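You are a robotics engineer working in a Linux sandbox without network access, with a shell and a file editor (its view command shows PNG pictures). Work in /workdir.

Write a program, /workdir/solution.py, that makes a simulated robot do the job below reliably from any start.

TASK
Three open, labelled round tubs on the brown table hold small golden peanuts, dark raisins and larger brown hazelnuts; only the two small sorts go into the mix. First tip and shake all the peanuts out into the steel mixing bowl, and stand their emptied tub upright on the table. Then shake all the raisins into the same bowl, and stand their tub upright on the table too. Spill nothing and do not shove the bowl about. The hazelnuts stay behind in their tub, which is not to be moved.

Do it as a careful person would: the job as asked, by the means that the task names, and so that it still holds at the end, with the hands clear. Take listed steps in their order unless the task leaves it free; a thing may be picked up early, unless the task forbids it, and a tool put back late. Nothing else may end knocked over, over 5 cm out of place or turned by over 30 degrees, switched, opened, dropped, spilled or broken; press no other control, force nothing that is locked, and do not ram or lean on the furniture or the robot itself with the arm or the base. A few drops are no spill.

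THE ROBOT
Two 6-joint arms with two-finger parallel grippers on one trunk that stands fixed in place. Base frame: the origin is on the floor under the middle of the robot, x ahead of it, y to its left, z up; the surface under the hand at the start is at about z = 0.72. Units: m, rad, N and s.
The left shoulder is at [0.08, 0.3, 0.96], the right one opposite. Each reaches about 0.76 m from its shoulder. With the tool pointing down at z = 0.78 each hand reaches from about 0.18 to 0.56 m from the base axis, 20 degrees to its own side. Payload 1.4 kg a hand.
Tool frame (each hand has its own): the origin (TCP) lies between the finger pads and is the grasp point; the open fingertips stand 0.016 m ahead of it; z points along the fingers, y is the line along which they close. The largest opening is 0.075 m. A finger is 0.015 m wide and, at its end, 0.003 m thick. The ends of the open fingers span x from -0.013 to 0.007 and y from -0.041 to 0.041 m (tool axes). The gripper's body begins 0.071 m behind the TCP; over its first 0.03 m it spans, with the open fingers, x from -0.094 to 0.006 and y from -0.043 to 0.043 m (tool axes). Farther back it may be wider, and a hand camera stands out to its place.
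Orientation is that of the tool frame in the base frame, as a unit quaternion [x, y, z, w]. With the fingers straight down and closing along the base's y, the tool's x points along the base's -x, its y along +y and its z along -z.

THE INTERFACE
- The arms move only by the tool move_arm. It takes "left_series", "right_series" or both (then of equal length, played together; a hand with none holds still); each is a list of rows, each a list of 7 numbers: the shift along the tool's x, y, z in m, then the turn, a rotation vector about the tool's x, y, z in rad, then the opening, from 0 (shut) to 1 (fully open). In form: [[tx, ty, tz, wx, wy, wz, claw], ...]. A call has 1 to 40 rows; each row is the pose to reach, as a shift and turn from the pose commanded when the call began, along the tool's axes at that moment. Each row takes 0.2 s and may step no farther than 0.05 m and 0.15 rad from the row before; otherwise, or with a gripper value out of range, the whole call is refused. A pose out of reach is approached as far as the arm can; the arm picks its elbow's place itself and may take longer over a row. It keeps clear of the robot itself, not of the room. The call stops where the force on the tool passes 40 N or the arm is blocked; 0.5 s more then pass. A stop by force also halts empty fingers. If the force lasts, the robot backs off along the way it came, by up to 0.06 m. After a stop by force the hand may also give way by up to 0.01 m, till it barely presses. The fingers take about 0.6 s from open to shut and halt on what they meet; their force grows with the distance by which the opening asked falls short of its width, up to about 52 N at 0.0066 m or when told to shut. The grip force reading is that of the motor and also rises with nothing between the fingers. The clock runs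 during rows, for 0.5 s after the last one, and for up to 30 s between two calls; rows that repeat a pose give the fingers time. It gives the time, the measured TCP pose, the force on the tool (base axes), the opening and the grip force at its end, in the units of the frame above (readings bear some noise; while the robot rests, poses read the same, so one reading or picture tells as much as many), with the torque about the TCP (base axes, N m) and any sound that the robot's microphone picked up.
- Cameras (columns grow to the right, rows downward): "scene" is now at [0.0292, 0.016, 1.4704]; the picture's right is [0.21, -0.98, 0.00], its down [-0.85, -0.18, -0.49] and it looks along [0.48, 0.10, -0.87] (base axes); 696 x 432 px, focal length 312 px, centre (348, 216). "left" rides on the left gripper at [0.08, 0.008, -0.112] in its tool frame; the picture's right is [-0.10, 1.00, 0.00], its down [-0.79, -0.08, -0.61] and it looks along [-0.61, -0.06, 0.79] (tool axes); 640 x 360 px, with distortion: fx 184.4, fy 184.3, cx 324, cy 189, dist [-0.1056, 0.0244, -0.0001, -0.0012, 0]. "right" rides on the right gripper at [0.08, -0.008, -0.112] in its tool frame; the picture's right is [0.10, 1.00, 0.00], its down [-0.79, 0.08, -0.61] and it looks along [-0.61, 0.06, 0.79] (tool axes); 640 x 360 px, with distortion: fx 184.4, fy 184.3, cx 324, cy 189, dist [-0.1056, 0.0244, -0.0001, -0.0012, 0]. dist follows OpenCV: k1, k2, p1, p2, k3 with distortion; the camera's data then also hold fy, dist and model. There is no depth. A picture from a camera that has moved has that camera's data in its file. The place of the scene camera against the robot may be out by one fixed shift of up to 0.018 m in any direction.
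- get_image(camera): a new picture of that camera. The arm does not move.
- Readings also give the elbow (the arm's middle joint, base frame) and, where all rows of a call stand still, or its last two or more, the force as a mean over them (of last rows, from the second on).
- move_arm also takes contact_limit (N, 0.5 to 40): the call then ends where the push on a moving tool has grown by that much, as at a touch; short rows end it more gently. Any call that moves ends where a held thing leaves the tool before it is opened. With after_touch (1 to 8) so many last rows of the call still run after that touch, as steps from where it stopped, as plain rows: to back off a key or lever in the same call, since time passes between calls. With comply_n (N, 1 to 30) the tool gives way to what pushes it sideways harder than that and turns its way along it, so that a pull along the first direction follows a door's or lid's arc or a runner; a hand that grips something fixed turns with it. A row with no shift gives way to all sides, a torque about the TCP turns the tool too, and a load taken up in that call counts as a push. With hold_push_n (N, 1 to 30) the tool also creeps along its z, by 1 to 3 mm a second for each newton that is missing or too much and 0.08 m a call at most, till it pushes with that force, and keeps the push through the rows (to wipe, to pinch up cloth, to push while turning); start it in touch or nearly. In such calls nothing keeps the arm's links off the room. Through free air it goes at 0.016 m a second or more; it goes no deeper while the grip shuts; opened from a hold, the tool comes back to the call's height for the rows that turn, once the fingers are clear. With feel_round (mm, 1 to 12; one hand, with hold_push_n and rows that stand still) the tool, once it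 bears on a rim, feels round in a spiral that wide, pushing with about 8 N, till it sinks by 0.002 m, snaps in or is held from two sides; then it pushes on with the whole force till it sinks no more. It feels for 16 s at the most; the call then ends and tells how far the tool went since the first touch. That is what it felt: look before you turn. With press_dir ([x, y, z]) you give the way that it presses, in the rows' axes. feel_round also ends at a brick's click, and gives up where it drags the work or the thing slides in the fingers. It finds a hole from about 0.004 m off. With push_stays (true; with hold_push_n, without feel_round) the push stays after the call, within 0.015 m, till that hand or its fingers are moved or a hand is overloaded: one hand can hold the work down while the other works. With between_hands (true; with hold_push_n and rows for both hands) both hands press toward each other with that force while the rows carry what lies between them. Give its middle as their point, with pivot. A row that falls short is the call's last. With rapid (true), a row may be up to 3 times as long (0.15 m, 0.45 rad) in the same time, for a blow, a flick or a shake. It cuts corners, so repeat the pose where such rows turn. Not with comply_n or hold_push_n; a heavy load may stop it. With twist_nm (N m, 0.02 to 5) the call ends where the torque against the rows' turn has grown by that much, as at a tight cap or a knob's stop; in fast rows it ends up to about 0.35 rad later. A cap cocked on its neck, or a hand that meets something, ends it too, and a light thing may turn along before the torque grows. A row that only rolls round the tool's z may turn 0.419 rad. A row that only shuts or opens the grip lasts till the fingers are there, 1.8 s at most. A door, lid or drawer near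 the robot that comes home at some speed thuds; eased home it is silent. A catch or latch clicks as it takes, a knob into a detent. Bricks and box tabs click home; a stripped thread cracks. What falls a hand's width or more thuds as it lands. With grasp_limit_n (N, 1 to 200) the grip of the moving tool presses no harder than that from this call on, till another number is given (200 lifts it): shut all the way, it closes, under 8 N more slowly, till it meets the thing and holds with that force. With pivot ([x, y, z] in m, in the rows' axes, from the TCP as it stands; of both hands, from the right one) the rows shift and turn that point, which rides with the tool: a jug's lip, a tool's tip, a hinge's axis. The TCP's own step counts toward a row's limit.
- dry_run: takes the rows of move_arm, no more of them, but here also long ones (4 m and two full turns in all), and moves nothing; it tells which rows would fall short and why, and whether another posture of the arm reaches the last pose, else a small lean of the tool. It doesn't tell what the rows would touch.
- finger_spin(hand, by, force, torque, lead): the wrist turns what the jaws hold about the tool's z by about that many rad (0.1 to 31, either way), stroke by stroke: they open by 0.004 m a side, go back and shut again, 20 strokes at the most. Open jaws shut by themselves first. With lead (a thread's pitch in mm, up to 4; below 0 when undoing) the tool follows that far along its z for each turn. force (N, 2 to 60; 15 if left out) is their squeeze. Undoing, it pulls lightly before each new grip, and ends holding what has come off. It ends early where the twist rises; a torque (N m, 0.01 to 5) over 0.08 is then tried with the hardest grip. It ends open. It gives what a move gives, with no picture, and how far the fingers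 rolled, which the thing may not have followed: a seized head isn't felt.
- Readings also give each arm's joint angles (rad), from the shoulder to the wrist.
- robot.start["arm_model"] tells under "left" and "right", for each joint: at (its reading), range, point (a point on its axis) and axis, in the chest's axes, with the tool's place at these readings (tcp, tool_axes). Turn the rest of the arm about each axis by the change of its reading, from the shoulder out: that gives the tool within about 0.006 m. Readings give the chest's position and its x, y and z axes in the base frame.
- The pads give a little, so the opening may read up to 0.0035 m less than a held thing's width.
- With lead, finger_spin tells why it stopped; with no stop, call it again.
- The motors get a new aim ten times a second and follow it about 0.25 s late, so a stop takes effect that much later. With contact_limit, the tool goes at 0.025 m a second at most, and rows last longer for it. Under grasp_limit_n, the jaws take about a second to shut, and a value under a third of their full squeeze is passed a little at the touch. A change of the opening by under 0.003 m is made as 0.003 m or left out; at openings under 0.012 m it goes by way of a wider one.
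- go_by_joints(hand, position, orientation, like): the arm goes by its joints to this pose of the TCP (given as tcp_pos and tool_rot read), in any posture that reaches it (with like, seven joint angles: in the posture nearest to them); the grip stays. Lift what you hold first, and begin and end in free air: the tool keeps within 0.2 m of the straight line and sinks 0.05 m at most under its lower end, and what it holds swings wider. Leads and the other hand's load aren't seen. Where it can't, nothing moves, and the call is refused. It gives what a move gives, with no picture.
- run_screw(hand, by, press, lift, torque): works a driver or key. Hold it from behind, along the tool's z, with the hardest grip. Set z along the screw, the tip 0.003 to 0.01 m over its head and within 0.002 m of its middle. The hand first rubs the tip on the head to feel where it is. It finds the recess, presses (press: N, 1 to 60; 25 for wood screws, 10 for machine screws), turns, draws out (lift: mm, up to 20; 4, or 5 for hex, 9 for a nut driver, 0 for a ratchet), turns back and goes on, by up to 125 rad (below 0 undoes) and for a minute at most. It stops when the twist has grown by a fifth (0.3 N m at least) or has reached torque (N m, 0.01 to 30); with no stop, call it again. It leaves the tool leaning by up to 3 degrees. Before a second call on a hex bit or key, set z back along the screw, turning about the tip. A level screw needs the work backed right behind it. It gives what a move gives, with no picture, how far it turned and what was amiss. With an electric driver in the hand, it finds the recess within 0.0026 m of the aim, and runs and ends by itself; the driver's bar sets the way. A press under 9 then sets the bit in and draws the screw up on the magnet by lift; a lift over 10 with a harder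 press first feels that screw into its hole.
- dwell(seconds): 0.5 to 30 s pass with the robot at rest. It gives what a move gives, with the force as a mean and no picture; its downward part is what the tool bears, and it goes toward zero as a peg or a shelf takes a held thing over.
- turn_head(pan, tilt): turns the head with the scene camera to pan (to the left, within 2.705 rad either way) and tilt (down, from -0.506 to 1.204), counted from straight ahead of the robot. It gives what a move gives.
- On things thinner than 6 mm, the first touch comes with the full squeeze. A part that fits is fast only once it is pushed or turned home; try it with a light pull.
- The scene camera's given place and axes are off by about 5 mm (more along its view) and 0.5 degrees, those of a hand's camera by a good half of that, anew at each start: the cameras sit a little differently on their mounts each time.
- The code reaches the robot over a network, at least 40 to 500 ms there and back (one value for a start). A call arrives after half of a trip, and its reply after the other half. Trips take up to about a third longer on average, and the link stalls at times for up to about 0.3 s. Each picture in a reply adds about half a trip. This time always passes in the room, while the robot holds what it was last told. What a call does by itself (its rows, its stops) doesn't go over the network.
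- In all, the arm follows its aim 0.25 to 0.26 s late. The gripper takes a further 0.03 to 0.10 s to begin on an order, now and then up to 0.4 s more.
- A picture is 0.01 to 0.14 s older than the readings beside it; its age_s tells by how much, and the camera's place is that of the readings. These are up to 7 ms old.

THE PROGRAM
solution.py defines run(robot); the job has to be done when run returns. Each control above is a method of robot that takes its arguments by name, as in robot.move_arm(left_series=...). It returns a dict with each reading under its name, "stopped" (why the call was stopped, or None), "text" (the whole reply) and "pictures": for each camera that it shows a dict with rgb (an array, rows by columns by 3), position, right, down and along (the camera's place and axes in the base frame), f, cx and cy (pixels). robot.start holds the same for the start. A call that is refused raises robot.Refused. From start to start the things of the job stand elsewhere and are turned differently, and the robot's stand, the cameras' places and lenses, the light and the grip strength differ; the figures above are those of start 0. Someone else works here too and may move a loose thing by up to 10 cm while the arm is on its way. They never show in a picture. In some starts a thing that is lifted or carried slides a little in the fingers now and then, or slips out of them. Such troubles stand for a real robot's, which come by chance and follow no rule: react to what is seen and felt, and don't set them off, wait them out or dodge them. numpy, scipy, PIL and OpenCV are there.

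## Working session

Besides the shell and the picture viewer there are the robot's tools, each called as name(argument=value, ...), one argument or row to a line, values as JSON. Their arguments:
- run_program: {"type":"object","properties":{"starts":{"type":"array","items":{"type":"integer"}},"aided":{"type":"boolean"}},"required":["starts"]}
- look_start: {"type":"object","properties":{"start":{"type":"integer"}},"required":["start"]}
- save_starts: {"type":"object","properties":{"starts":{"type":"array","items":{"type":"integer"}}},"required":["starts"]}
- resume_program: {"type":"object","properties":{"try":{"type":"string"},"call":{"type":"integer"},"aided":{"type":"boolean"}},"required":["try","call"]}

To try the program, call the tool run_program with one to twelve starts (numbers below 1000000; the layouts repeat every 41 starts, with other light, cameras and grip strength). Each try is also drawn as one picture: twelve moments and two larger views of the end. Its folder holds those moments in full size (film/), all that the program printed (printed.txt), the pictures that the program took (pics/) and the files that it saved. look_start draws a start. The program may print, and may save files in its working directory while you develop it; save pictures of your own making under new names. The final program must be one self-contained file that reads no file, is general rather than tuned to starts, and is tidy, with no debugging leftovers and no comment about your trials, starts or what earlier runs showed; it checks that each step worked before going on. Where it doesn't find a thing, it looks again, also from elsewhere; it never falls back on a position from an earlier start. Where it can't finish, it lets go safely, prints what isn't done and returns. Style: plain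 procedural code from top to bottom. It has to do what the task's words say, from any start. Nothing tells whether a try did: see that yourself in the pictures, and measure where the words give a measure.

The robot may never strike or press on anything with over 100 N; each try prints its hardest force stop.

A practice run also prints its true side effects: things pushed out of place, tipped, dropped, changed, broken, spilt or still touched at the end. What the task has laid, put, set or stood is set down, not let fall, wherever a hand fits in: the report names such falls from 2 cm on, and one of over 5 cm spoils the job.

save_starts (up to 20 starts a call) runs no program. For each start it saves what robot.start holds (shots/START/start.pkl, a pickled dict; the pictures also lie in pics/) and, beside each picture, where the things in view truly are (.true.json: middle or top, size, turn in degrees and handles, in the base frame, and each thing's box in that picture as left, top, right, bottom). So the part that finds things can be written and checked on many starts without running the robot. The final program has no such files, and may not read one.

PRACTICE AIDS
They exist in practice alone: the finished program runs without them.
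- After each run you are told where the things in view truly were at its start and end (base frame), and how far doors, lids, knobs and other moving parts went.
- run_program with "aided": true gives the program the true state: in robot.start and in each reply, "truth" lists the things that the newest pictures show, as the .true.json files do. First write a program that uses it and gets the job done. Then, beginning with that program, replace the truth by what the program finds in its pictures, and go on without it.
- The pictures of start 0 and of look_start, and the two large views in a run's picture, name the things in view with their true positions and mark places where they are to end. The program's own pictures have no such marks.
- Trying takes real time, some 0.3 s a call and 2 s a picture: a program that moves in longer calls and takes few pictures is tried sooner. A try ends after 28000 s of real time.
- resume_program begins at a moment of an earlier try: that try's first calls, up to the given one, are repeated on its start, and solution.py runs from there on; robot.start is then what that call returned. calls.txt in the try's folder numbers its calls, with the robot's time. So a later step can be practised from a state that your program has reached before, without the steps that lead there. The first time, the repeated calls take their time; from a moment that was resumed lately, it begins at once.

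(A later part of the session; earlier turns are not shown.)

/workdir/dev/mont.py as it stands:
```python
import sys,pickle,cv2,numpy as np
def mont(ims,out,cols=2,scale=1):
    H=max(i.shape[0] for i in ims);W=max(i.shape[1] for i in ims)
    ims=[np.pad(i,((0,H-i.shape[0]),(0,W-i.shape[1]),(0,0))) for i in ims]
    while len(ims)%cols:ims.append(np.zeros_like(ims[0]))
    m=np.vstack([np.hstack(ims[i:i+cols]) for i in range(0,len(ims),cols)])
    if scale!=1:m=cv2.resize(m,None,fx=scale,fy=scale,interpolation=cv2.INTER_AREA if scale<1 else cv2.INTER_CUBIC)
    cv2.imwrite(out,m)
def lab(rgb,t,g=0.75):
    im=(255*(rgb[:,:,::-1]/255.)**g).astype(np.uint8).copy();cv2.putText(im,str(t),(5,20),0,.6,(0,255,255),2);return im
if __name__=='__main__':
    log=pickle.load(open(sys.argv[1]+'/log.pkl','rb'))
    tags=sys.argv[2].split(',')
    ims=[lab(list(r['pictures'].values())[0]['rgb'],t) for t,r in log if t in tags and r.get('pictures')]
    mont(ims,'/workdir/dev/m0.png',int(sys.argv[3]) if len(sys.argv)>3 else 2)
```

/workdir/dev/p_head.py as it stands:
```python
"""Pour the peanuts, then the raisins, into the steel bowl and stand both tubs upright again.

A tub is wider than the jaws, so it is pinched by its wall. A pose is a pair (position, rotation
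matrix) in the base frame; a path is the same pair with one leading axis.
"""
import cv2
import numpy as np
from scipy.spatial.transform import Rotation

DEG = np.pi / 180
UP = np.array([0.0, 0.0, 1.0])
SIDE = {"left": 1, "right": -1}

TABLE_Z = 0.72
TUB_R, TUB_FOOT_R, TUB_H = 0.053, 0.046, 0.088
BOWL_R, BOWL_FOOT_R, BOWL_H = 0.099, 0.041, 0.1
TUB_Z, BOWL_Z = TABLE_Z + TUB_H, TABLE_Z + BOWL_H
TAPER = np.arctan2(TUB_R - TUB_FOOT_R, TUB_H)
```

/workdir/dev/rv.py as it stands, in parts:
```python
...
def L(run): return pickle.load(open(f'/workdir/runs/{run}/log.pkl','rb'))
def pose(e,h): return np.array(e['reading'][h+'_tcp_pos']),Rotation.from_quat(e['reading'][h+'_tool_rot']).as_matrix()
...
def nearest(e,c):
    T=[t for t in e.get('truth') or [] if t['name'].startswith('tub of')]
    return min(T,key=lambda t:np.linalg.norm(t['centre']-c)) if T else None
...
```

run_program(
  starts=[0,1,4,5,12,16,19,22,24,26],
  aided=true,
)

```text
start 0: the program ran to its end; ended at 168 s after 110 calls; force stops 0; side effects: none; picture: runs/009_start0/film.png
truly, at the start (base frame, m): tub of peanuts middle [0.568, -0.066, 0.764], turned -114.0 degrees; steel mixing bowl middle [0.479, 0.178, 0.77], turned 1.0 degrees; brown table top [0.728, 0.33, 0.72], turned -90.0 degrees; tub of raisins middle [0.76, 0.052, 0.764], turned -73.0 degrees; tub of hazelnuts middle [0.681, 0.27, 0.764], turned -90.0 degrees; flour scoop middle [0.671, -0.25, 0.736], turned -90.0 degrees; clear tub middle [0.7, 0.539, 0.747], turned -90.0 degrees; clear tub middle [0.801, -0.28, 0.747], turned 0.0 degrees
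truly, at the end (base frame, m): tub of peanuts middle [0.576, 0.405, 0.764], turned -111.0 degrees; steel mixing bowl middle [0.479, 0.178, 0.77], turned 1.0 degrees; brown table top [0.728, 0.33, 0.72], turned -90.0 degrees; tub of raisins middle [0.529, -0.087, 0.764], turned -95.0 degrees
truly, parts that move: right box latch turns from 0 (shut) to 80 (open) degrees: 0 at the start, 0 to 0 on the way, 0 at the end; storage box handle turns from 0 (shut) to 180 (open) degrees: -0 at the start, -0 to -0 on the way, -0 at the end; left box latch turns from 0 (shut) to 80 (open) degrees: 0 at the start, 0 to 0 on the way, 0 at the end; kitchen scale tare button slides from 0 (shut) to 2 (open) mm: -0 at the start, -0 to -0 on the way, -0 at the end
peanuts left 1 slant 54 tip 0 heading 348 1.5
  place [0.57 0.41] 5.6
raisins left 1 slant 54 tip 36 heading 30 3.8
  place [ 0.53 -0.08] 0.7

start 1: the program ran to its end; ended at 167 s after 95 calls; force stops 0; side effects: raisin tub tipped; raisin tub is still touched; picture: runs/009_start1/film.png
truly, at the start (base frame, m): tub of peanuts middle [0.5, -0.145, 0.764], turned 136.0 degrees; steel mixing bowl middle [0.437, 0.194, 0.77], turned 21.0 degrees; brown table top [0.728, 0.38, 0.72], turned -90.0 degrees; tub of raisins middle [0.67, 0.142, 0.764], turned -173.0 degrees; tub of hazelnuts middle [0.649, 0.32, 0.764], turned -90.0 degrees; flour scoop middle [0.639, -0.2, 0.736], turned -90.0 degrees; clear tub middle [0.769, -0.23, 0.747], turned 0.0 degrees; clear tub middle [0.7, 0.589, 0.747], turned -90.0 degrees
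truly, at the end (base frame, m): tub of peanuts middle [0.526, -0.046, 0.764], turned 157.0 degrees; steel mixing bowl middle [0.437, 0.194, 0.77], turned 21.0 degrees; brown table top [0.728, 0.38, 0.72], turned -90.0 degrees; tub of raisins middle [0.436, 0.169, 0.928], turned 61.0 degrees; tub of hazelnuts middle [0.649, 0.32, 0.764], turned -90.0 degrees
truly, parts that move: right box latch turns from 0 (shut) to 80 (open) degrees: 0 at the start, 0 to 0 on the way, 0 at the end; kitchen scale tare button slides from 0 (shut) to 2 (open) mm: -0 at the start, -0 to -0 on the way, -0 at the end
peanuts left -1 slant 54 tip 0 heading 294 1.5
  place [ 0.53 -0.04] 2.4
raisins left -1 slant 54 tip 8 heading 294 1.8
Not done: no free place for the tub of raisins

start 4: the program ran to its end; ended at 90 s after 56 calls; force stops 0; side effects: none; picture: runs/009_start4/film.png
truly, at the start (base frame, m): tub of peanuts middle [0.621, -0.031, 0.764], turned 173.0 degrees; steel mixing bowl middle [0.408, 0.214, 0.77], turned -114.0 degrees; brown table top [0.728, 0.33, 0.72], turned -90.0 degrees; tub of raisins middle [0.751, 0.134, 0.764], turned -130.0 degrees; tub of hazelnuts middle [0.73, 0.304, 0.764], turned -90.0 degrees; flour scoop middle [0.72, -0.216, 0.736], turned -90.0 degrees; clear tub middle [0.7, 0.539, 0.747], turned -90.0 degrees
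truly, at the end (base frame, m): tub of peanuts middle [0.597, -0.045, 0.764], turned 158.0 degrees; steel mixing bowl middle [0.408, 0.214, 0.77], turned -114.0 degrees; tub of raisins middle [0.751, 0.134, 0.764], turned -130.0 degrees
truly, parts that move: kitchen scale tare button slides from 0 (shut) to 2 (open) mm: -0 at the start, -0 to -0 on the way, -0 at the end; right box latch turns from 0 (shut) to 80 (open) degrees: 0 at the start, 0 to 0 on the way, 0 at the end
peanuts left -1 slant 54 tip 8 heading 300 1.6
  STOPPED 34.2 stopped in row 6 (left hand): the held thing left the tool; the commanded pose is now the measured one
  place [ 0.62 -0.04] 3.4
Not done: the tub of raisins or the bowl was not found

start 5: the program ran to its end; ended at 214 s after 107 calls; force stops 0; side effects: none; picture: runs/009_start5/film.png
truly, at the start (base frame, m): tub of peanuts middle [0.728, -0.011, 0.764], turned -83.0 degrees; steel mixing bowl middle [0.451, 0.193, 0.77], turned 111.0 degrees; brown table top [0.728, 0.33, 0.72], turned -90.0 degrees; tub of raisins middle [0.76, 0.179, 0.764], turned 178.0 degrees; tub of hazelnuts middle [0.73, 0.334, 0.764], turned -90.0 degrees; flour scoop middle [0.72, -0.186, 0.736], turned -90.0 degrees; clear tub middle [0.7, 0.539, 0.747], turned -90.0 degrees
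truly, at the end (base frame, m): tub of peanuts middle [0.589, -0.008, 0.764], turned -45.0 degrees; steel mixing bowl middle [0.451, 0.193, 0.77], turned 112.0 degrees; brown table top [0.728, 0.33, 0.72], turned -90.0 degrees; tub of raisins middle [0.611, 0.411, 0.764], turned -128.0 degrees
truly, parts that move: right box latch turns from 0 (shut) to 80 (open) degrees: 0 at the start, 0 to 0 on the way, 0 at the end; kitchen scale tare button slides from 0 (shut) to 2 (open) mm: -0 at the start, -0 to -0 on the way, -0 at the end; storage box handle turns from 0 (shut) to 180 (open) degrees: -0 at the start, -0 to -0 on the way, -0 at the end; left box latch turns from 0 (shut) to 80 (open) degrees: 0 at the start, 0 to 0 on the way, 0 at the end
peanuts left -1 slant 54 tip 30 heading 288 3.3
  STOPPED 33.3 stopped in row 12 (left hand): the held thing left the tool; the commanded pose is now the measured one
  place [ 0.59 -0.01] 2.8
raisins left -1 slant 54 tip 24 heading 306 2.4
  place [0.6  0.41] 0.8

start 12: the program ran to its end; ended at 79 s after 42 calls; force stops 0; side effects: peanut tub tipped; peanut tub is still touched; picture: runs/009_start12/film.png
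truly, at the start (base frame, m): tub of peanuts middle [0.711, -0.114, 0.764], turned 74.0 degrees; steel mixing bowl middle [0.524, 0.192, 0.77], turned 140.0 degrees; brown table top [0.728, 0.33, 0.72], turned -90.0 degrees; tub of raisins middle [0.754, 0.086, 0.764], turned 44.0 degrees; flour scoop middle [0.72, -0.282, 0.736], turned -90.0 degrees; tub of hazelnuts middle [0.73, 0.238, 0.764], turned -90.0 degrees; clear tub middle [0.7, 0.539, 0.747], turned -90.0 degrees
truly, at the end (base frame, m): tub of peanuts middle [0.537, 0.171, 0.922], turned 161.0 degrees; steel mixing bowl middle [0.524, 0.192, 0.77], turned 140.0 degrees; tub of raisins middle [0.754, 0.086, 0.764], turned 44.0 degrees; tub of hazelnuts middle [0.73, 0.238, 0.764], turned -90.0 degrees; right box latch middle [0.851, 0.414, 0.835], turned to 0.0 degrees (shut 0.0, open 80.0); hazelnuts tub lid middle [0.91, 0.29, 0.724], turned -90.0 degrees; kitchen scale tare button middle [0.934, 0.045, 0.739], slid to -0.0 (shut 0.0, open 0.002); storage box lid middle [0.851, 0.539, 0.843], turned -90.0 degrees
truly, parts that move: right box latch turns from 0 (shut) to 80 (open) degrees: 0 at the start, 0 to 0 on the way, 0 at the end; kitchen scale tare button slides from 0 (shut) to 2 (open) mm: -0 at the start, -0 to -0 on the way, -0 at the end
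peanuts left -1 slant 54 tip 42 heading 276 4.8
Not done: no free place for the tub of peanuts

start 16: the program ran to its end; ended at 166 s after 106 calls; force stops 0; side effects: none; picture: runs/009_start16/film.png
truly, at the start (base frame, m): tub of peanuts middle [0.213, -0.441, 0.764], turned -20.0 degrees; steel mixing bowl middle [0.287, -0.212, 0.77], turned -55.0 degrees; brown table top [0.712, -0.246, 0.72], turned -135.0 degrees; tub of raisins middle [0.542, -0.395, 0.764], turned 78.0 degrees; flour scoop middle [0.255, -0.608, 0.736], turned -135.0 degrees; tub of hazelnuts middle [0.629, -0.247, 0.764], turned -135.0 degrees; clear tub middle [0.325, -0.721, 0.747], turned -45.0 degrees
truly, at the end (base frame, m): tub of peanuts middle [0.371, -0.457, 0.764], turned 12.0 degrees; steel mixing bowl middle [0.287, -0.212, 0.77], turned -55.0 degrees; brown table top [0.712, -0.246, 0.72], turned -135.0 degrees; tub of raisins middle [0.542, -0.395, 0.764], turned 78.0 degrees; flour scoop middle [0.255, -0.608, 0.736], turned -135.0 degrees; clear tub middle [0.325, -0.721, 0.747], turned -45.0 degrees
truly, parts that move: kitchen scale tare button slides from 0 (shut) to 2 (open) mm: -0 at the start, -0 to -0 on the way, -0 at the end; right box latch turns from 0 (shut) to 80 (open) degrees: 0 at the start, 0 to 0 on the way, 0 at the end; storage box handle turns from 0 (shut) to 180 (open) degrees: -0 at the start, -0 to -0 on the way, -0 at the end; left box latch turns from 0 (shut) to 80 (open) degrees: 0 at the start, 0 to 0 on the way, 0 at the end
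peanuts right -1 slant 54 tip 8 heading 24 1.6
  place [ 0.36 -0.46] 2.1
raisins right -1 slant 54 tip 0 heading 348 1.5
  place [ 0.62 -0.23] 1.4

start 19: the program ran to its end; ended at 170 s after 108 calls; force stops 0; side effects: none; picture: runs/009_start19/film.png
truly, at the start (base frame, m): tub of peanuts middle [0.621, -0.13, 0.764], turned -169.0 degrees; steel mixing bowl middle [0.526, 0.233, 0.77], turned -40.0 degrees; brown table top [0.778, 0.33, 0.72], turned -90.0 degrees; tub of raisins middle [0.761, 0.097, 0.764], turned -160.0 degrees; tub of hazelnuts middle [0.78, 0.321, 0.764], turned -90.0 degrees; flour scoop middle [0.77, -0.199, 0.736], turned -90.0 degrees
truly, at the end (base frame, m): tub of peanuts middle [0.576, -0.017, 0.764], turned -151.0 degrees; steel mixing bowl middle [0.526, 0.233, 0.77], turned -40.0 degrees; brown table top [0.778, 0.33, 0.72], turned -90.0 degrees; tub of raisins middle [0.621, 0.481, 0.764], turned -142.0 degrees
truly, parts that move: right box latch turns from 0 (shut) to 80 (open) degrees: 0 at the start, 0 to 0 on the way, 0 at the end; storage box handle turns from 0 (shut) to 180 (open) degrees: -0 at the start, -0 to -0 on the way, -0 at the end; kitchen scale tare button slides from 0 (shut) to 2 (open) mm: -0 at the start, -0 to -0 on the way, -0 at the end; left box latch turns from 0 (shut) to 80 (open) degrees: 0 at the start, 0 to 0 on the way, 0 at the end
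peanuts left -1 slant 54 tip 16 heading 288 2.2
  place [ 0.57 -0.02] 4.0
raisins left 1 slant 54 tip 30 heading 24 3.7
  place [0.62 0.49] 1.2

start 22: the program ran to its end; ended at 218 s after 113 calls; force stops 0; side effects: none; picture: runs/009_start22/film.png
truly, at the start (base frame, m): tub of peanuts middle [0.703, 0.04, 0.764], turned -1.0 degrees; steel mixing bowl middle [0.488, 0.2, 0.77], turned 160.0 degrees; brown table top [0.778, 0.38, 0.72], turned -90.0 degrees; tub of raisins middle [0.727, 0.173, 0.764], turned -12.0 degrees; tub of hazelnuts middle [0.78, 0.393, 0.764], turned -90.0 degrees; flour scoop middle [0.77, -0.127, 0.736], turned -90.0 degrees
truly, at the end (base frame, m): tub of peanuts middle [0.546, -0.061, 0.764], turned -49.0 degrees; steel mixing bowl middle [0.488, 0.2, 0.77], turned 160.0 degrees; brown table top [0.778, 0.38, 0.72], turned -90.0 degrees; tub of raisins middle [0.622, 0.439, 0.764], turned 63.0 degrees
truly, parts that move: right box latch turns from 0 (shut) to 80 (open) degrees: 0 at the start, 0 to 0 on the way, 0 at the end; kitchen scale tare button slides from 0 (shut) to 2 (open) mm: -0 at the start, -0 to -0 on the way, -0 at the end; storage box handle turns from 0 (shut) to 180 (open) degrees: -0 at the start, -0 to -0 on the way, -0 at the end; left box latch turns from 0 (shut) to 80 (open) degrees: 0 at the start, 0 to 0 on the way, 0 at the end
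peanuts left 1 slant 54 tip 24 heading 30 3.0
  place [ 0.54 -0.05] 3.5
raisins left -1 slant 54 tip 16 heading 300 2.8
  place [0.62 0.44] 0.8

start 24: the program ran to its end; ended at 42 s after 28 calls; force stops 0; side effects: none; picture: runs/009_start24/film.png
truly, at the start (base frame, m): tub of peanuts middle [0.777, 0.041, 0.764], turned -4.0 degrees; steel mixing bowl middle [0.491, 0.102, 0.77], turned 143.0 degrees; brown table top [0.778, 0.38, 0.72], turned -90.0 degrees; tub of raisins middle [0.766, 0.193, 0.764], turned -122.0 degrees; tub of hazelnuts middle [0.78, 0.377, 0.764], turned -90.0 degrees; flour scoop middle [0.77, -0.143, 0.736], turned -90.0 degrees
truly, at the end (base frame, m): tub of peanuts middle [0.798, 0.006, 0.764], turned -23.0 degrees; steel mixing bowl middle [0.491, 0.102, 0.77], turned 143.0 degrees; brown table top [0.778, 0.38, 0.72], turned -90.0 degrees; tub of raisins middle [0.766, 0.193, 0.764], turned -122.0 degrees
truly, parts that move: right box latch turns from 0 (shut) to 80 (open) degrees: 0 at the start, 0 to 0 on the way, 0 at the end
peanuts left 1 slant 49 tip 48 heading 42 5.7
  not taken
Not done: no hand reaches the tub of peanuts

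start 26: the program ran to its end; ended at 228 s after 149 calls; force stops 0; side effects: hazelnut tub was pushed out of place; picture: runs/009_start26/film.png
truly, at the start (base frame, m): tub of peanuts middle [0.709, -0.07, 0.764], turned -39.0 degrees; steel mixing bowl middle [0.547, -0.189, 0.77], turned 41.0 degrees; brown table top [0.564, 0.253, 0.72], turned -45.0 degrees; tub of raisins middle [0.74, 0.157, 0.764], turned -62.0 degrees; clear tub middle [0.397, 0.381, 0.747], turned -45.0 degrees; storage box lid middle [0.503, 0.488, 0.843], turned -45.0 degrees; right box latch middle [0.592, 0.399, 0.835], turned to 0.0 degrees (shut 0.0, open 80.0); tub of hazelnuts middle [0.583, 0.238, 0.764], turned -45.0 degrees; storage box middle [0.503, 0.488, 0.78], turned -45.0 degrees; storage box handle middle [0.523, 0.507, 0.849], turned to -0.0 degrees (shut 0.0, open 180.0); left box latch middle [0.415, 0.576, 0.835], turned to 0.0 degrees (shut 0.0, open 80.0); spoon middle [0.3, 0.542, 0.769], turned 139.0 degrees; bowl middle [0.276, 0.564, 0.756], turned -45.0 degrees; hazelnuts tub lid middle [0.721, 0.354, 0.724], turned -45.0 degrees; small zip bag middle [0.383, 0.64, 0.722]; small zip bag middle [0.376, 0.648, 0.725]
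truly, at the end (base frame, m): tub of peanuts middle [0.612, 0.058, 0.764], turned 7.0 degrees; steel mixing bowl middle [0.546, -0.19, 0.77], turned 43.0 degrees; brown table top [0.564, 0.253, 0.72], turned -45.0 degrees; tub of raisins middle [0.74, 0.157, 0.764], turned -62.0 degrees; left box latch middle [0.415, 0.576, 0.835], turned to 0.0 degrees (shut 0.0, open 80.0); storage box lid middle [0.503, 0.488, 0.843], turned -45.0 degrees; storage box handle middle [0.523, 0.507, 0.849], turned to -0.0 degrees (shut 0.0, open 180.0); spoon middle [0.3, 0.542, 0.769], turned 139.0 degrees; bowl middle [0.276, 0.564, 0.756], turned -45.0 degrees; clear tub middle [0.397, 0.381, 0.747], turned -45.0 degrees; small zip bag middle [0.204, 0.464, 0.722]; storage box middle [0.503, 0.488, 0.78], turned -45.0 degrees; right box latch middle [0.592, 0.399, 0.835], turned to 0.0 degrees (shut 0.0, open 80.0); small zip bag middle [0.376, 0.648, 0.725]; small zip bag middle [0.383, 0.64, 0.722]; nut pouch middle [0.181, 0.721, 0.736]
truly, parts that move: right box latch turns from 0 (shut) to 80 (open) degrees: 0 at the start, 0 to 0 on the way, 0 at the end; storage box handle turns from 0 (shut) to 180 (open) degrees: -0 at the start, -0 to -0 on the way, -0 at the end; left box latch turns from 0 (shut) to 80 (open) degrees: 0 at the start, 0 to 0 on the way, 0 at the end; kitchen scale tare button slides from 0 (shut) to 2 (open) mm: -0 at the start, -0 to -0 on the way, -0 at the end
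peanuts left 1 slant 54 tip 42 heading 12 8.3
  place [0.6  0.05] 2.0
  STOPPED 40.9 stopped in row 7 (left hand): the held thing left the tool; the commanded pose is now the measured one
peanuts right 1 slant 54 tip 8 heading 30 5.0
  place [0.6  0.05] 7.1
raisins right 1 slant 54 tip 36 heading 84 4.0
  place [0.47 0.17] 0.5
```

```bash
cd /workdir && python3 dev/rv.py 009_start4 | sed -n 16,34p; echo; python3 dev/rv.py 009_start5 | sed -n 16,34p; echo; python3 dev/rv.py 009_start24 | sed -n 5,26p; echo; python3 dev/rv.py 009_start12 | grep ==; python3 dev/rv.py 009_start1 | grep == | tail -9; echo;python3 dev/rv.py 009_start26 | sed -n 16,44p
```

```text
  26.6 move l dp[-1 -1 -1] dR[0 0 0] F[0 1 2] gap 0.0084 21.0 
  27.6 move l dp[0 0 0] dR[0 0 0] F[-1  1  2] gap 0.0084 21.8 
       == shut true pea tilt 5 z[0.717, 0.819]
  29.2 move l dp[ -6   3 -26] dR[1 2 0] F[ 6 -4 -4] gap 0.0084 21.5 
  30.4 move l dp[ -6   4 -10] dR[1 2 0] F[ 7 -4 -6] gap 0.0084 21.3 
  31.5 move l dp[-3  3 -5] dR[1 1 0] F[ 4 -2 -5] gap 0.0084 21.1 
       == lift s0.40 inhand [ -6  50 -19] ax [-0.71  0.1  -0.7 ] dguess [-2  6  0] true pea tilt 4 z[0.738, 0.837] err [-1 -8 19] seen tilt 10
  34.2 move l dp[ 8 -5 -7] dR[-2 -4  0] F[-2  0 -2] gap 0.0 43.9 stopped in row 6 (left hand): the held thing left the tool; the commanded pose is now the measured one
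  35.2 move l dp[ 0  2 -3] dR[0 0 0] F[-8  5 -3] gap 0.0 44.0 
  40.1 move l dp[-2 -4  3] dR[0 0 0] F[-2  2 -1] gap 0.0 43.9 
       == over s0.28 inhand [11 69  9] ax [-0.75  0.3  -0.59] dguess [ -4  24 -30] true pea tilt 0 z[0.72, 0.808] err [-187  198  109] seen tilt 13
  45.2 move l dp[ 1  1 -4] dR[0 0 1] F[ 5 -2  2] gap 0.0 43.9 
       == half s0.23 inhand [ 1 72  3] ax [-0.79  0.1  -0.61] dguess [ 3 10  7] true pea tilt 0 z[0.72, 0.808] err [-187  191  155] seen tilt 48
  53.8 move l dp[ 1 -1  7] dR[ 1 -1  0] F[-1  1  2] gap 0.0 43.9 
       == tipped true haz tilt 0 z[0.72, 0.808]
  54.9 move l dp[ 1  0 -1] dR[0 0 0] F[ 0 -1 -1] gap 0.0 43.5 
  58.5 move l dp[ 0  3 -6] dR[-1  1  0] F[ 5  3 -2] gap 0.0 43.6 
       == shaken s0.22 inhand [17 85 18] ax [-0.77  0.3  -0.56] dguess [-12 -23   0] true pea tilt 0 z[0.72, 0.808] err [-184  200  161] seen tilt 131
  64.6 move l dp[-3  0  4] dR[0 0 0] F[-4  8 -3] gap 0.0 44.2 

  33.3 move l dp[ 3 -1  5] dR[ 0 -1 -1] F[2 0 0] gap 0.0132 1.9 stopped in row 12 (left hand): the held thing left the tool; the commanded pose is now the measured one
  34.9 move l dp[-2  1 -3] dR[0 1 0] F[-1  1  1] gap 0.0099 6.0 
  36.2 move l dp[-2  1 -4] dR[0 1 0] F[-1  0 -1] gap 0.0076 49.7 
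       == shut true pea tilt 28 z[0.713, 0.845]
  38.5 move l dp[ -6   3 -25] dR[1 2 0] F[14 -7 -7] gap 0.0076 49.9 
  40.1 move l dp[-5  3 -8] dR[1 2 0] F[ 4 -2 -4] gap 0.0076 50.1 
       == lift s0.38 inhand [ -7  45 -10] ax [-0.8   0.05 -0.6 ] dguess [ 0 -2 -6] true pea tilt 26 z[0.73, 0.862] err [ 3 -8  4] seen tilt 29
  44.3 move l dp[-6  2  0] dR[0 0 0] F[ 8 -3 -3] gap 0.0076 50.0 
  45.6 move l dp[-2  2 12] dR[ 0 -1  0] F[-15   6  -2] gap 0.0076 49.8 
  46.9 move l dp[0 0 1] dR[0 0 0] F[-15   6  -3] gap 0.0076 49.8 
  52.6 move l dp[ 7 -4 -5] dR[-2 -2 -1] F[ 2 -1 -4] gap 0.0069 46.4 
       == over s0.30 inhand [ -4  46 -19] ax [-0.72  0.06 -0.69] dguess [-9 -3  3] true pea tilt 6 z[0.835, 0.939] err [-2 -4  8] seen tilt 8
  58.8 move l dp[-3  2 -1] dR[2 0 0] F[ 0 -1 -3] gap 0.0056 38.6 
       == half s0.53 inhand [-8 50 -9] ax [-0.73  0.08 -0.67] dguess [  4   2 -10] true pea tilt 57 z[0.828, 0.997] err [ 2  1 -3] seen tilt 55
  68.2 move l dp[ 8 -4 15] dR[-2 -3  0] F[0 1 2] gap 0.0053 37.6 
       == tipped true pea tilt 122 z[0.852, 1.019]
  70.2 move l dp[-3 -1 -7] dR[0 1 0] F[ 3  1 -2] gap 0.0053 37.1 
  71.3 move l dp[-3 -1 -4] dR[0 1 0] F[ 1 -1 -3] gap 0.0053 37.6 
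  75.2 move l dp[2 4 2] dR[ 0 -1  0] F[ 3  3 -3] gap 0.0053 37.8 

  11.2 joints l dp[-3  7  3] dR[1 1 0] F[-7  4 -1] gap 0.0749 0.0 
  12.8 move l dp[ 3 -5  2] dR[0 0 0] F[-8  4  1] gap 0.064 0.0 
       == look s0.48 inhand [ 25 -23 164] ax [-0.32 -0.68 -0.66] dguess [-22  -1 -29] true pea tilt 0 z[0.72, 0.808] err [ -8   2 -29] seen tilt 5
  15.6 move l dp[ 3 -6  5] dR[-1 -1  0] F[ 2 -1  2] gap 0.064 0.1 
  16.5 move l dp[ 1  2 -1] dR[0 0 0] F[ 6 -3  0] gap 0.064 0.0 
       == hover s0.35 inhand [ 73 -29  85] ax [-0.42 -0.85 -0.32] dguess [10 -1 -4] true pea tilt 0 z[0.72, 0.808] err [  2   1 -33] seen tilt 5
  19.2 move l dp[-2  5 -8] dR[1 1 0] F[-4  1  1] gap 0.064 0.1 
  19.9 move l dp[ 0 -1 -3] dR[0 0 0] F[ 6 -1 -1] gap 0.064 0.0 
       == in s0.33 inhand [ 31 -40  23] ax [-0.42 -0.81 -0.41] dguess [ 5 -6  7] true pea tilt 0 z[0.72, 0.808] err [ 11  -6 -26] seen tilt 3
  23.8 move l dp[ 3 -1  6] dR[-1 -1  0] F[ 1  1 -1] gap 0.0144 0.8 
  29.4 move l dp[1 0 1] dR[0 0 0] F[ 2  1 -1] gap 0.0122 3.1 
  30.4 move l dp[2 1 3] dR[0 0 0] F[ 5 -1 -1] gap 0.0 38.3 
       == shut true pea tilt 0 z[0.72, 0.808]
  32.0 move l dp[ -5   2 -16] dR[1 2 0] F[12 -4 -6] gap 0.0 38.6 
  33.0 move l dp[ -3   1 -11] dR[1 1 0] F[-2  1 -2] gap 0.0 38.7 
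  33.9 move l dp[ 1 -1  5] dR[0 0 0] F[ 9 -2 -3] gap 0.0 38.7 
  37.5 move l dp[1 0 2] dR[0 0 0] F[ 3  0 -4] gap 0.0637 0.0 
  39.3 move l dp[2 0 1] dR[0 0 0] F[ 3 -1 -2] gap 0.0637 0.0 
  41.0 joints l dp[5 3 1] dR[ 1 -1  0] F[ 3 -1  0] gap 0.0637 0.1 

       == look s0.55 inhand [-11  78 139] ax [-0.4   0.48 -0.78] dguess [-4 -6 25] true pea tilt 0 z[0.72, 0.808] err [ 3 -7 25] seen tilt 5
       == hover s0.31 inhand [49 46 53] ax [-0.55  0.7  -0.45] dguess [-7 -6 -1] true pea tilt 0 z[0.72, 0.808] err [ -4 -12  24] seen tilt 4
       == in s0.35 inhand [ 8 66 -2] ax [-0.56  0.68 -0.47] dguess [1 1 0] true pea tilt 0 z[0.72, 0.808] err [ -3 -11  24] seen tilt 4
       == shut true pea tilt 38 z[0.707, 0.856]
       == lift s0.34 inhand [-15  48 -20] ax [-0.71  0.07 -0.7 ] dguess [-6  0  5] true pea tilt 36 z[0.724, 0.872] err [ -5 -10  23] seen tilt 40
       == over s0.29 inhand [-21  62 -10] ax [-0.74  0.26 -0.62] dguess [ 2 18 -2] true pea tilt 6 z[0.841, 0.942] err [ 2 -1  9] seen tilt 15
       == half s0.50 inhand [-16  52 -22] ax [-0.64  0.11 -0.76] dguess [-2 -9 14] true pea tilt 39 z[0.83, 0.991] err [ 4 -2  8] seen tilt 41
       == tipped true pea tilt 116 z[0.846, 1.019]
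       == shaken s0.38 inhand [-14  49 -20] ax [-0.54  0.02 -0.84] dguess [ 2 -1  3] true pea tilt 115 z[0.827, 1.001] err [-6 -6 -3] seen tilt 112
       == back s0.39 inhand [-14  51 -21] ax [-0.54  0.05 -0.84] dguess [-2  0 -1] true pea tilt 117 z[0.835, 1.01] err [-7 -3 -3] seen tilt 115
       == hover s0.44 inhand [42 54 41] ax [-0.79  0.24 -0.56] dguess [ 6  2 -5] true rai tilt 0 z[0.72, 0.808] err [-1 -2 -9] seen tilt 2
       == in s0.39 inhand [-5 52 -7] ax [-0.79  0.26 -0.56] dguess [ 5 -3  1] true rai tilt 0 z[0.72, 0.808] err [ 4 -5 -8] seen tilt 2
       == shut true rai tilt 11 z[0.716, 0.828]
       == lift s0.36 inhand [-10  51 -14] ax [-0.79  0.12 -0.6 ] dguess [2 0 1] true rai tilt 10 z[0.74, 0.851] err [ 5 -2 -7] seen tilt 6
       == over s0.33 inhand [ -9  48 -12] ax [-0.72  0.06 -0.69] dguess [ 2 -2 -2] true rai tilt 7 z[0.839, 0.943] err [ 6  6 -1] seen tilt 7
       == half s0.50 inhand [-10  50 -14] ax [-0.71  0.08 -0.7 ] dguess [-1  2  0] true rai tilt 53 z[0.839, 0.997] err [ 3  6 -2] seen tilt 52
       == tipped true rai tilt 119 z[0.853, 1.003]
       == shaken s0.39 inhand [-11  52  -9] ax [-0.63  0.07 -0.77] dguess [ 0 -5 -3] true rai tilt 118 z[0.848, 1.0] err [10  2 -7] seen tilt 119
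       == back s0.42 inhand [-12  53  -8] ax [-0.64  0.07 -0.77] dguess [ 1 -1 -1] true rai tilt 118 z[0.851, 1.004] err [11  2 -8] seen tilt 120

  25.7 move l dp[1 0 1] dR[0 0 0] F[-3  1  2] gap 0.0125 2.5 
  26.9 move l dp[0 0 0] dR[0 0 0] F[-4  2  2] gap 0.0125 5.3 
  28.4 move l dp[ -6   2 -14] dR[1 2 0] F[0 0 0] gap 0.0055 51.3 
       == shut true pea tilt 41 z[0.702, 0.863]
  29.9 move l dp[ -4   2 -25] dR[0 1 0] F[ 9 -3 -6] gap 0.0055 50.7 
  31.0 move l dp[ -6   4 -12] dR[1 2 0] F[ 4 -1 -5] gap 0.0055 51.1 
  32.0 move l dp[-3  1 -7] dR[1 1 0] F[ 5 -2 -4] gap 0.0055 51.3 
       == lift s0.36 inhand [ -6 -49   2] ax [-0.8  -0.03 -0.6 ] dguess [13 -6 -9] true pea tilt 40 z[0.72, 0.88] err [10 -3 10] seen tilt 42
  40.9 move l dp[ 84 -91  18] dR[-43 -18 -11] F[0 0 0] gap 0.0 39.6 stopped in row 7 (left hand): the held thing left the tool; the commanded pose is now the measured one
  43.6 move l dp[ 5 -3  9] dR[-1 -1  0] F[0 0 2] gap 0.0 39.2 
       == down s0.21 inhand [  6 -48  31] ax [-0.89  0.03 -0.45] dguess [ 15   6 -28] true pea tilt 0 z[0.72, 0.808] err [-70  79   4] seen tilt 11
  45.8 move l dp[ -5   3 -15] dR[1 2 0] F[ 4 -4 -2] gap 0.0 39.0 
  46.9 move l dp[ 1 -1 10] dR[ 0 -1  0] F[0 0 1] gap 0.0 38.9 
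       == lower true haz tilt 0 z[0.72, 0.808]
       == set true haz tilt 0 z[0.72, 0.808]
  50.5 move l dp[ 1 -1  2] dR[ 0 -1  0] F[-1  1  0] gap 0.0641 0.1 
       == open true haz tilt 0 z[0.72, 0.808]
  53.7 move l dp[ -1   4 -13] dR[2 1 0] F[-1  1 -4] gap 0.0641 0.2 
       == left s0.18 inhand [-46 -39 170] ax [-0.73  0.09 -0.68] dguess [-1 17  7] true pea tilt 0 z[0.72, 0.808] err [-89  95   7] seen tilt 7
  55.6 move l dp[-1  0  6] dR[-1 -1  0] F[2 0 0] gap 0.0641 0.0 
  57.3 joints l dp[0 1 0] dR[0 0 0] F[2 0 4] gap 0.0641 0.0 
  62.9 joints r dp[-4  1  0] dR[0 1 0] F[-7 -2 -2] gap 0.0749 0.1 
  64.4 move r dp[3 3 7] dR[ 0 -1  0] F[5 4 2] gap 0.0641 0.1 
       == look s0.62 inhand [ -1 -43 117] ax [-0.56 -0.15 -0.81] dguess [-24   1  -3] true pea tilt 0 z[0.72, 0.808] err [-8 -8 -3] seen tilt 2
  67.0 move r dp[ 5 -4  3] dR[0 0 0] F[-3 -3  2] gap 0.0641 0.1 
  67.8 move r dp[ 0  0 -1] dR[0 0 0] F[2 0 1] gap 0.0641 0.0 
       == hover s0.42 inhand [ 37 -45  41] ax [-0.79 -0.23 -0.58] dguess [ 0  4 -2] true pea tilt 0 z[0.72, 0.808] err [-7 -3 -6] seen tilt 0
  70.0 move r dp[-5  2 -5] dR[-1  0  0] F[-14  -7   3] gap 0.0641 0.1 
  70.8 move r dp[ 1 -1  1] dR[0 0 0] F[4 3 0] gap 0.0641 0.0 
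```

```bash
cd /workdir && python3 dev/rv.py 009_start4,009_start24,009_start12 look,hover,in,shut,lift,over hand 4 .62
```

```text
(no output)
```

View /workdir/dev/m0.png

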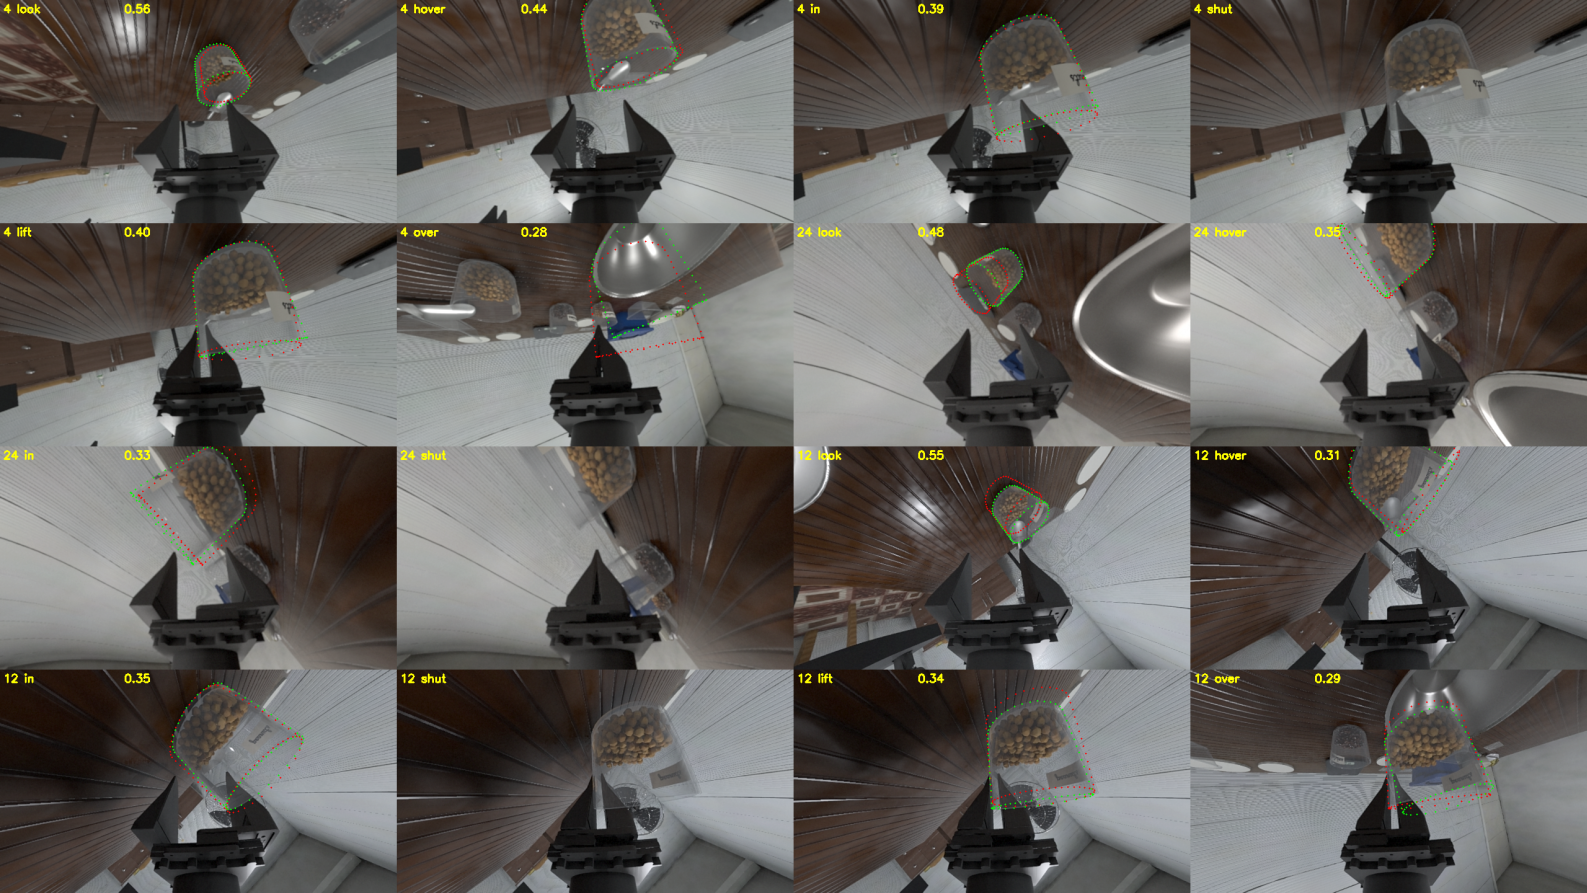

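```bash
cd /workdir && cat > dev/t_a.py <<'E'
exec(open('/workdir/dev/rv.py').read().split("if __name__")[0])
for run in sorted(glob.glob('/workdir/runs/00[89]*')):
    run=run.split('/')[-1];log=L(run);o=''
    for i,e in enumerate(log):
        if e['tag']=='shut':
            h=e['camera'];o+=f"\n{run[4:]} {h[0]} "+' '.join(f"{x['reading'][h+'_finger_gap']*1000:.1f}/{x['reading'][h+'_gripper_force']:.0f}" for x in log[i-3:i])+' |'
        if e['tag'] in('lift','over','half','shaken','down') and 'seen' in e:
            h=e['camera'];p,R=pose(e,h);a=R.T@e['seen'][1];r=e['reading']
            o+=f" {r[h+'_finger_gap']*1000:.1f}/{r[h+'_gripper_force']:.0f}/{np.arctan2(-a[0],-a[2])/DEG:.0f}d"
    print(o,end='')
print()
for run in ('003_start11','004_start11'):
    print([(t,r.get('right_finger_gap' if run<'004' else 'left_finger_gap'),r.get('right_gripper_force' if run<'004' else 'left_gripper_force')) for t,r in L(run) if 'left_finger_gap' in r][6:22])
for run in sorted(glob.glob('/workdir/runs/009*')):
    run=run.split('/')[-1];log=L(run);o=''
    for i,e in enumerate(log):
        if e['tag'] in('down','lower','open') and 'picture' in e:
            h=e['camera'];p,R=pose(e,h);t=nearest(e,p)
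            if e['tag']=='down':o+=f"\n{run[4:]} "
            o+=f" {(p[2]-.788)*1000:.0f}:{(t['centre'][2]-.764)*1000:.0f}/{t['tilt']}d/F{e['reading'][h+'_ft_force'][2]:.0f}" if t else ' ?'
    print(o,end='')
E
python3 dev/t_a.py
```

```text
start14 l 13.9/0 7.6/20 7.6/19 | 6.9/15/50d 6.6/13/51d 6.6/14/51d 6.3/12/47d 6.3/12/48d
start14 l 14.5/0 5.9/45 5.9/50 | 5.9/50/57d 4.6/50/48d 4.3/50/48d 4.0/50/48d 4.0/50/47d
start2 l 14.1/0 7.8/21 8.0/22 | 8.0/21/48d 7.8/21/46d 5.9/11/46d 5.7/9/46d 5.7/9/40d
start2 l 13.7/0 7.6/41 7.6/41 | 7.6/41/48d 7.6/41/55d 7.6/40/52d 6.9/38/46d 6.9/38/46d
start3 r 14.1/0 7.4/8 7.4/8 | 7.0/7/48d 7.0/6/44d 5.6/54/46d 5.2/54/46d 5.2/54/47d
start3 l 14.1/3 5.6/54 5.6/55 | 5.6/54/48d 5.2/53/49d 4.8/54/46d 4.4/54/41d 4.4/54/41d
start8 r 14.3/7 14.3/8 9.9/52 | 9.9/53/58d 9.4/51/56d 9.4/50/56d 9.0/48/55d 8.7/47/57d
start8 l 14.0/0 6.2/53 6.2/53 | 6.0/53/48d 6.0/53/47d 6.0/53/48d 5.5/54/48d 5.5/53/47d
start0 l 14.0/0 9.6/24 9.6/52 | 9.1/50/57d 7.8/43/52d 7.8/43/49d 7.3/41/43d 7.3/41/44d
start0 l 13.8/0 10.4/4 6.2/29 | 6.5/30/45d 6.5/30/46d 6.5/30/46d 6.0/27/48d 4.2/52/40d
start1 l 14.0/0 10.9/5 9.4/52 | 9.4/52/55d 7.4/46/52d 6.2/39/45d 5.9/37/46d 5.9/38/46d
start1 l 13.7/0 11.3/4 8.6/52 | 8.6/52/53d 6.6/43/46d 6.6/43/45d 4.3/32/39d
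start12 l 15.6/0 9.0/19 7.8/46 | 7.8/46/46d 5.1/59/50d 5.4/60/40d 4.2/58/33d
start16 r 12.5/2 9.9/18 9.5/52 | 9.1/52/48d 8.7/50/40d 8.7/49/43d 8.4/47/43d 8.4/46/43d
start16 r 14.1/0 8.7/22 8.7/22 | 8.7/22/52d 8.7/23/45d 7.6/16/44d 7.2/14/44d 7.2/14/50d
start19 l 14.0/1 6.8/37 6.8/37 | 6.8/37/48d 6.4/35/49d 6.4/35/48d 5.6/59/48d 4.6/59/39d
start19 l 13.4/0 8.4/6 8.4/6 | 7.2/59/50d 7.0/59/46d 7.0/59/46d 6.0/58/46d 4.8/50/37d
start22 l 14.5/1 7.9/25 7.9/26 | 7.9/26/52d 7.9/25/50d 7.6/23/49d 7.3/23/49d 7.3/22/43d
start22 l 14.3/0 7.2/50 7.0/44 | 7.0/44/55d 6.9/43/55d 6.7/42/54d 6.5/41/54d 6.5/40/56d
start24 l 14.4/1 12.2/3 0.0/38 |
start26 l 12.5/2 12.5/5 5.5/51 | 5.5/51/53d 0.0/39/63d
start26 r 14.2/0 8.2/39 8.2/39 | 6.0/51/49d 5.5/51/49d 5.5/52/49d 5.3/51/48d 5.3/51/53d
start26 r 14.2/1 7.2/17 7.2/17 | 7.4/18/51d 6.0/10/52d 5.3/51/48d 5.0/51/47d 4.3/51/50d
start4 l 14.1/0 8.4/21 8.4/22 | 8.4/21/46d 0.0/44/52d 0.0/44/52d 0.0/44/54d 0.0/43/69d
start5 l 13.2/2 9.9/6 7.6/50 | 7.6/50/53d 6.9/46/46d 5.6/39/47d 5.3/38/48d 5.3/38/47d
start5 l 13.3/1 7.8/6 7.1/56 | 7.1/55/54d 7.1/56/50d 7.1/55/53d 6.4/55/53d 6.4/54/48d
[('shut', 0.0082, 56.3), ('lift', 0.0082, 56.5), ('over', 0.0078, 55.7), ('tau60', 0.0078, 56.1), ('tau80', 0.0074, 55.8), ('tau90', 0.0074, 56.4), ('tau100', 0.0074, 55.8), ('tau110', 0.007, 55.9), ('tau120', 0.007, 55.8), ('tau130', 0.007, 56.0)]
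[('lift', 0.0109, 56.4), ('dwell', 0.0109, 56.0), ('over', 0.0109, 55.4), ('tau70', 0.0109, 56.6), ('tau90', 0.0109, 56.0), ('tau100', 0.0105, 55.8), ('tau110', 0.0105, 56.1), ('tau115', 0.0105, 55.3), ('dwell', 0.0105, 55.7), ('shake', 0.0101, 55.9), ('shake', 0.0101, 56.0), ('tau125', 0.0101, 55.7), ('back', 0.0101, 56.3), ('ret', 0.0101, 55.8), ('down', 0.0101, 56.3), ('touch', 0.0101, 56.5)]

start0  23:26/5d/F2 3:7/4d/F2 -2:2/3d/F3 -3:2/2d/F3 -12:0/0d/F2
start0  30:23/3d/F1 14:3/3d/F1 12:2/3d/F2 7:0/0d/F-2
start1  26:32/3d/F1 3:8/2d/F2 -4:2/2d/F3 -3:2/3d/F4 -15:0/0d/F1
start16  17:23/2d/F0 0:7/3d/F1 -5:2/3d/F4 -5:2/3d/F7 -19:0/0d/F1
start16  21:20/6d/F2 2:2/3d/F1 1:0/0d/F1
start19  30:17/5d/F2 15:4/5d/F2 9:0/0d/F1
start19  28:16/3d/F2 14:2/2d/F2 15:0/0d/F-1
start22  19:22/4d/F2 1:3/4d/F2 -1:2/3d/F3 -9:0/0d/F1
start22  24:26/1d/F2 4:7/4d/F1 0:3/4d/F3 0:4/5d/F3 -10:0/0d/F2
start26  44:0/0d/F2 40:0/0d/F1 42:0/0d/F0
start26  35:34/4d/F-1 10:7/2d/F0 6:3/2d/F1 4:2/2d/F3 1:0/0d/F2
start26  29:30/5d/F2 12:11/3d/F1 4:3/3d/F2 4:3/4d/F4 -3:0/0d/F2
start4  60:0/0d/F3 49:0/0d/F3 49:0/0d/F0
start5  30:22/2d/F2 9:1/1d/F2 10:0/0d/F-0
start5  27:24/0d/F1 9:4/6d/F3 9:3/5d/F2 1:0/0d/F2
```

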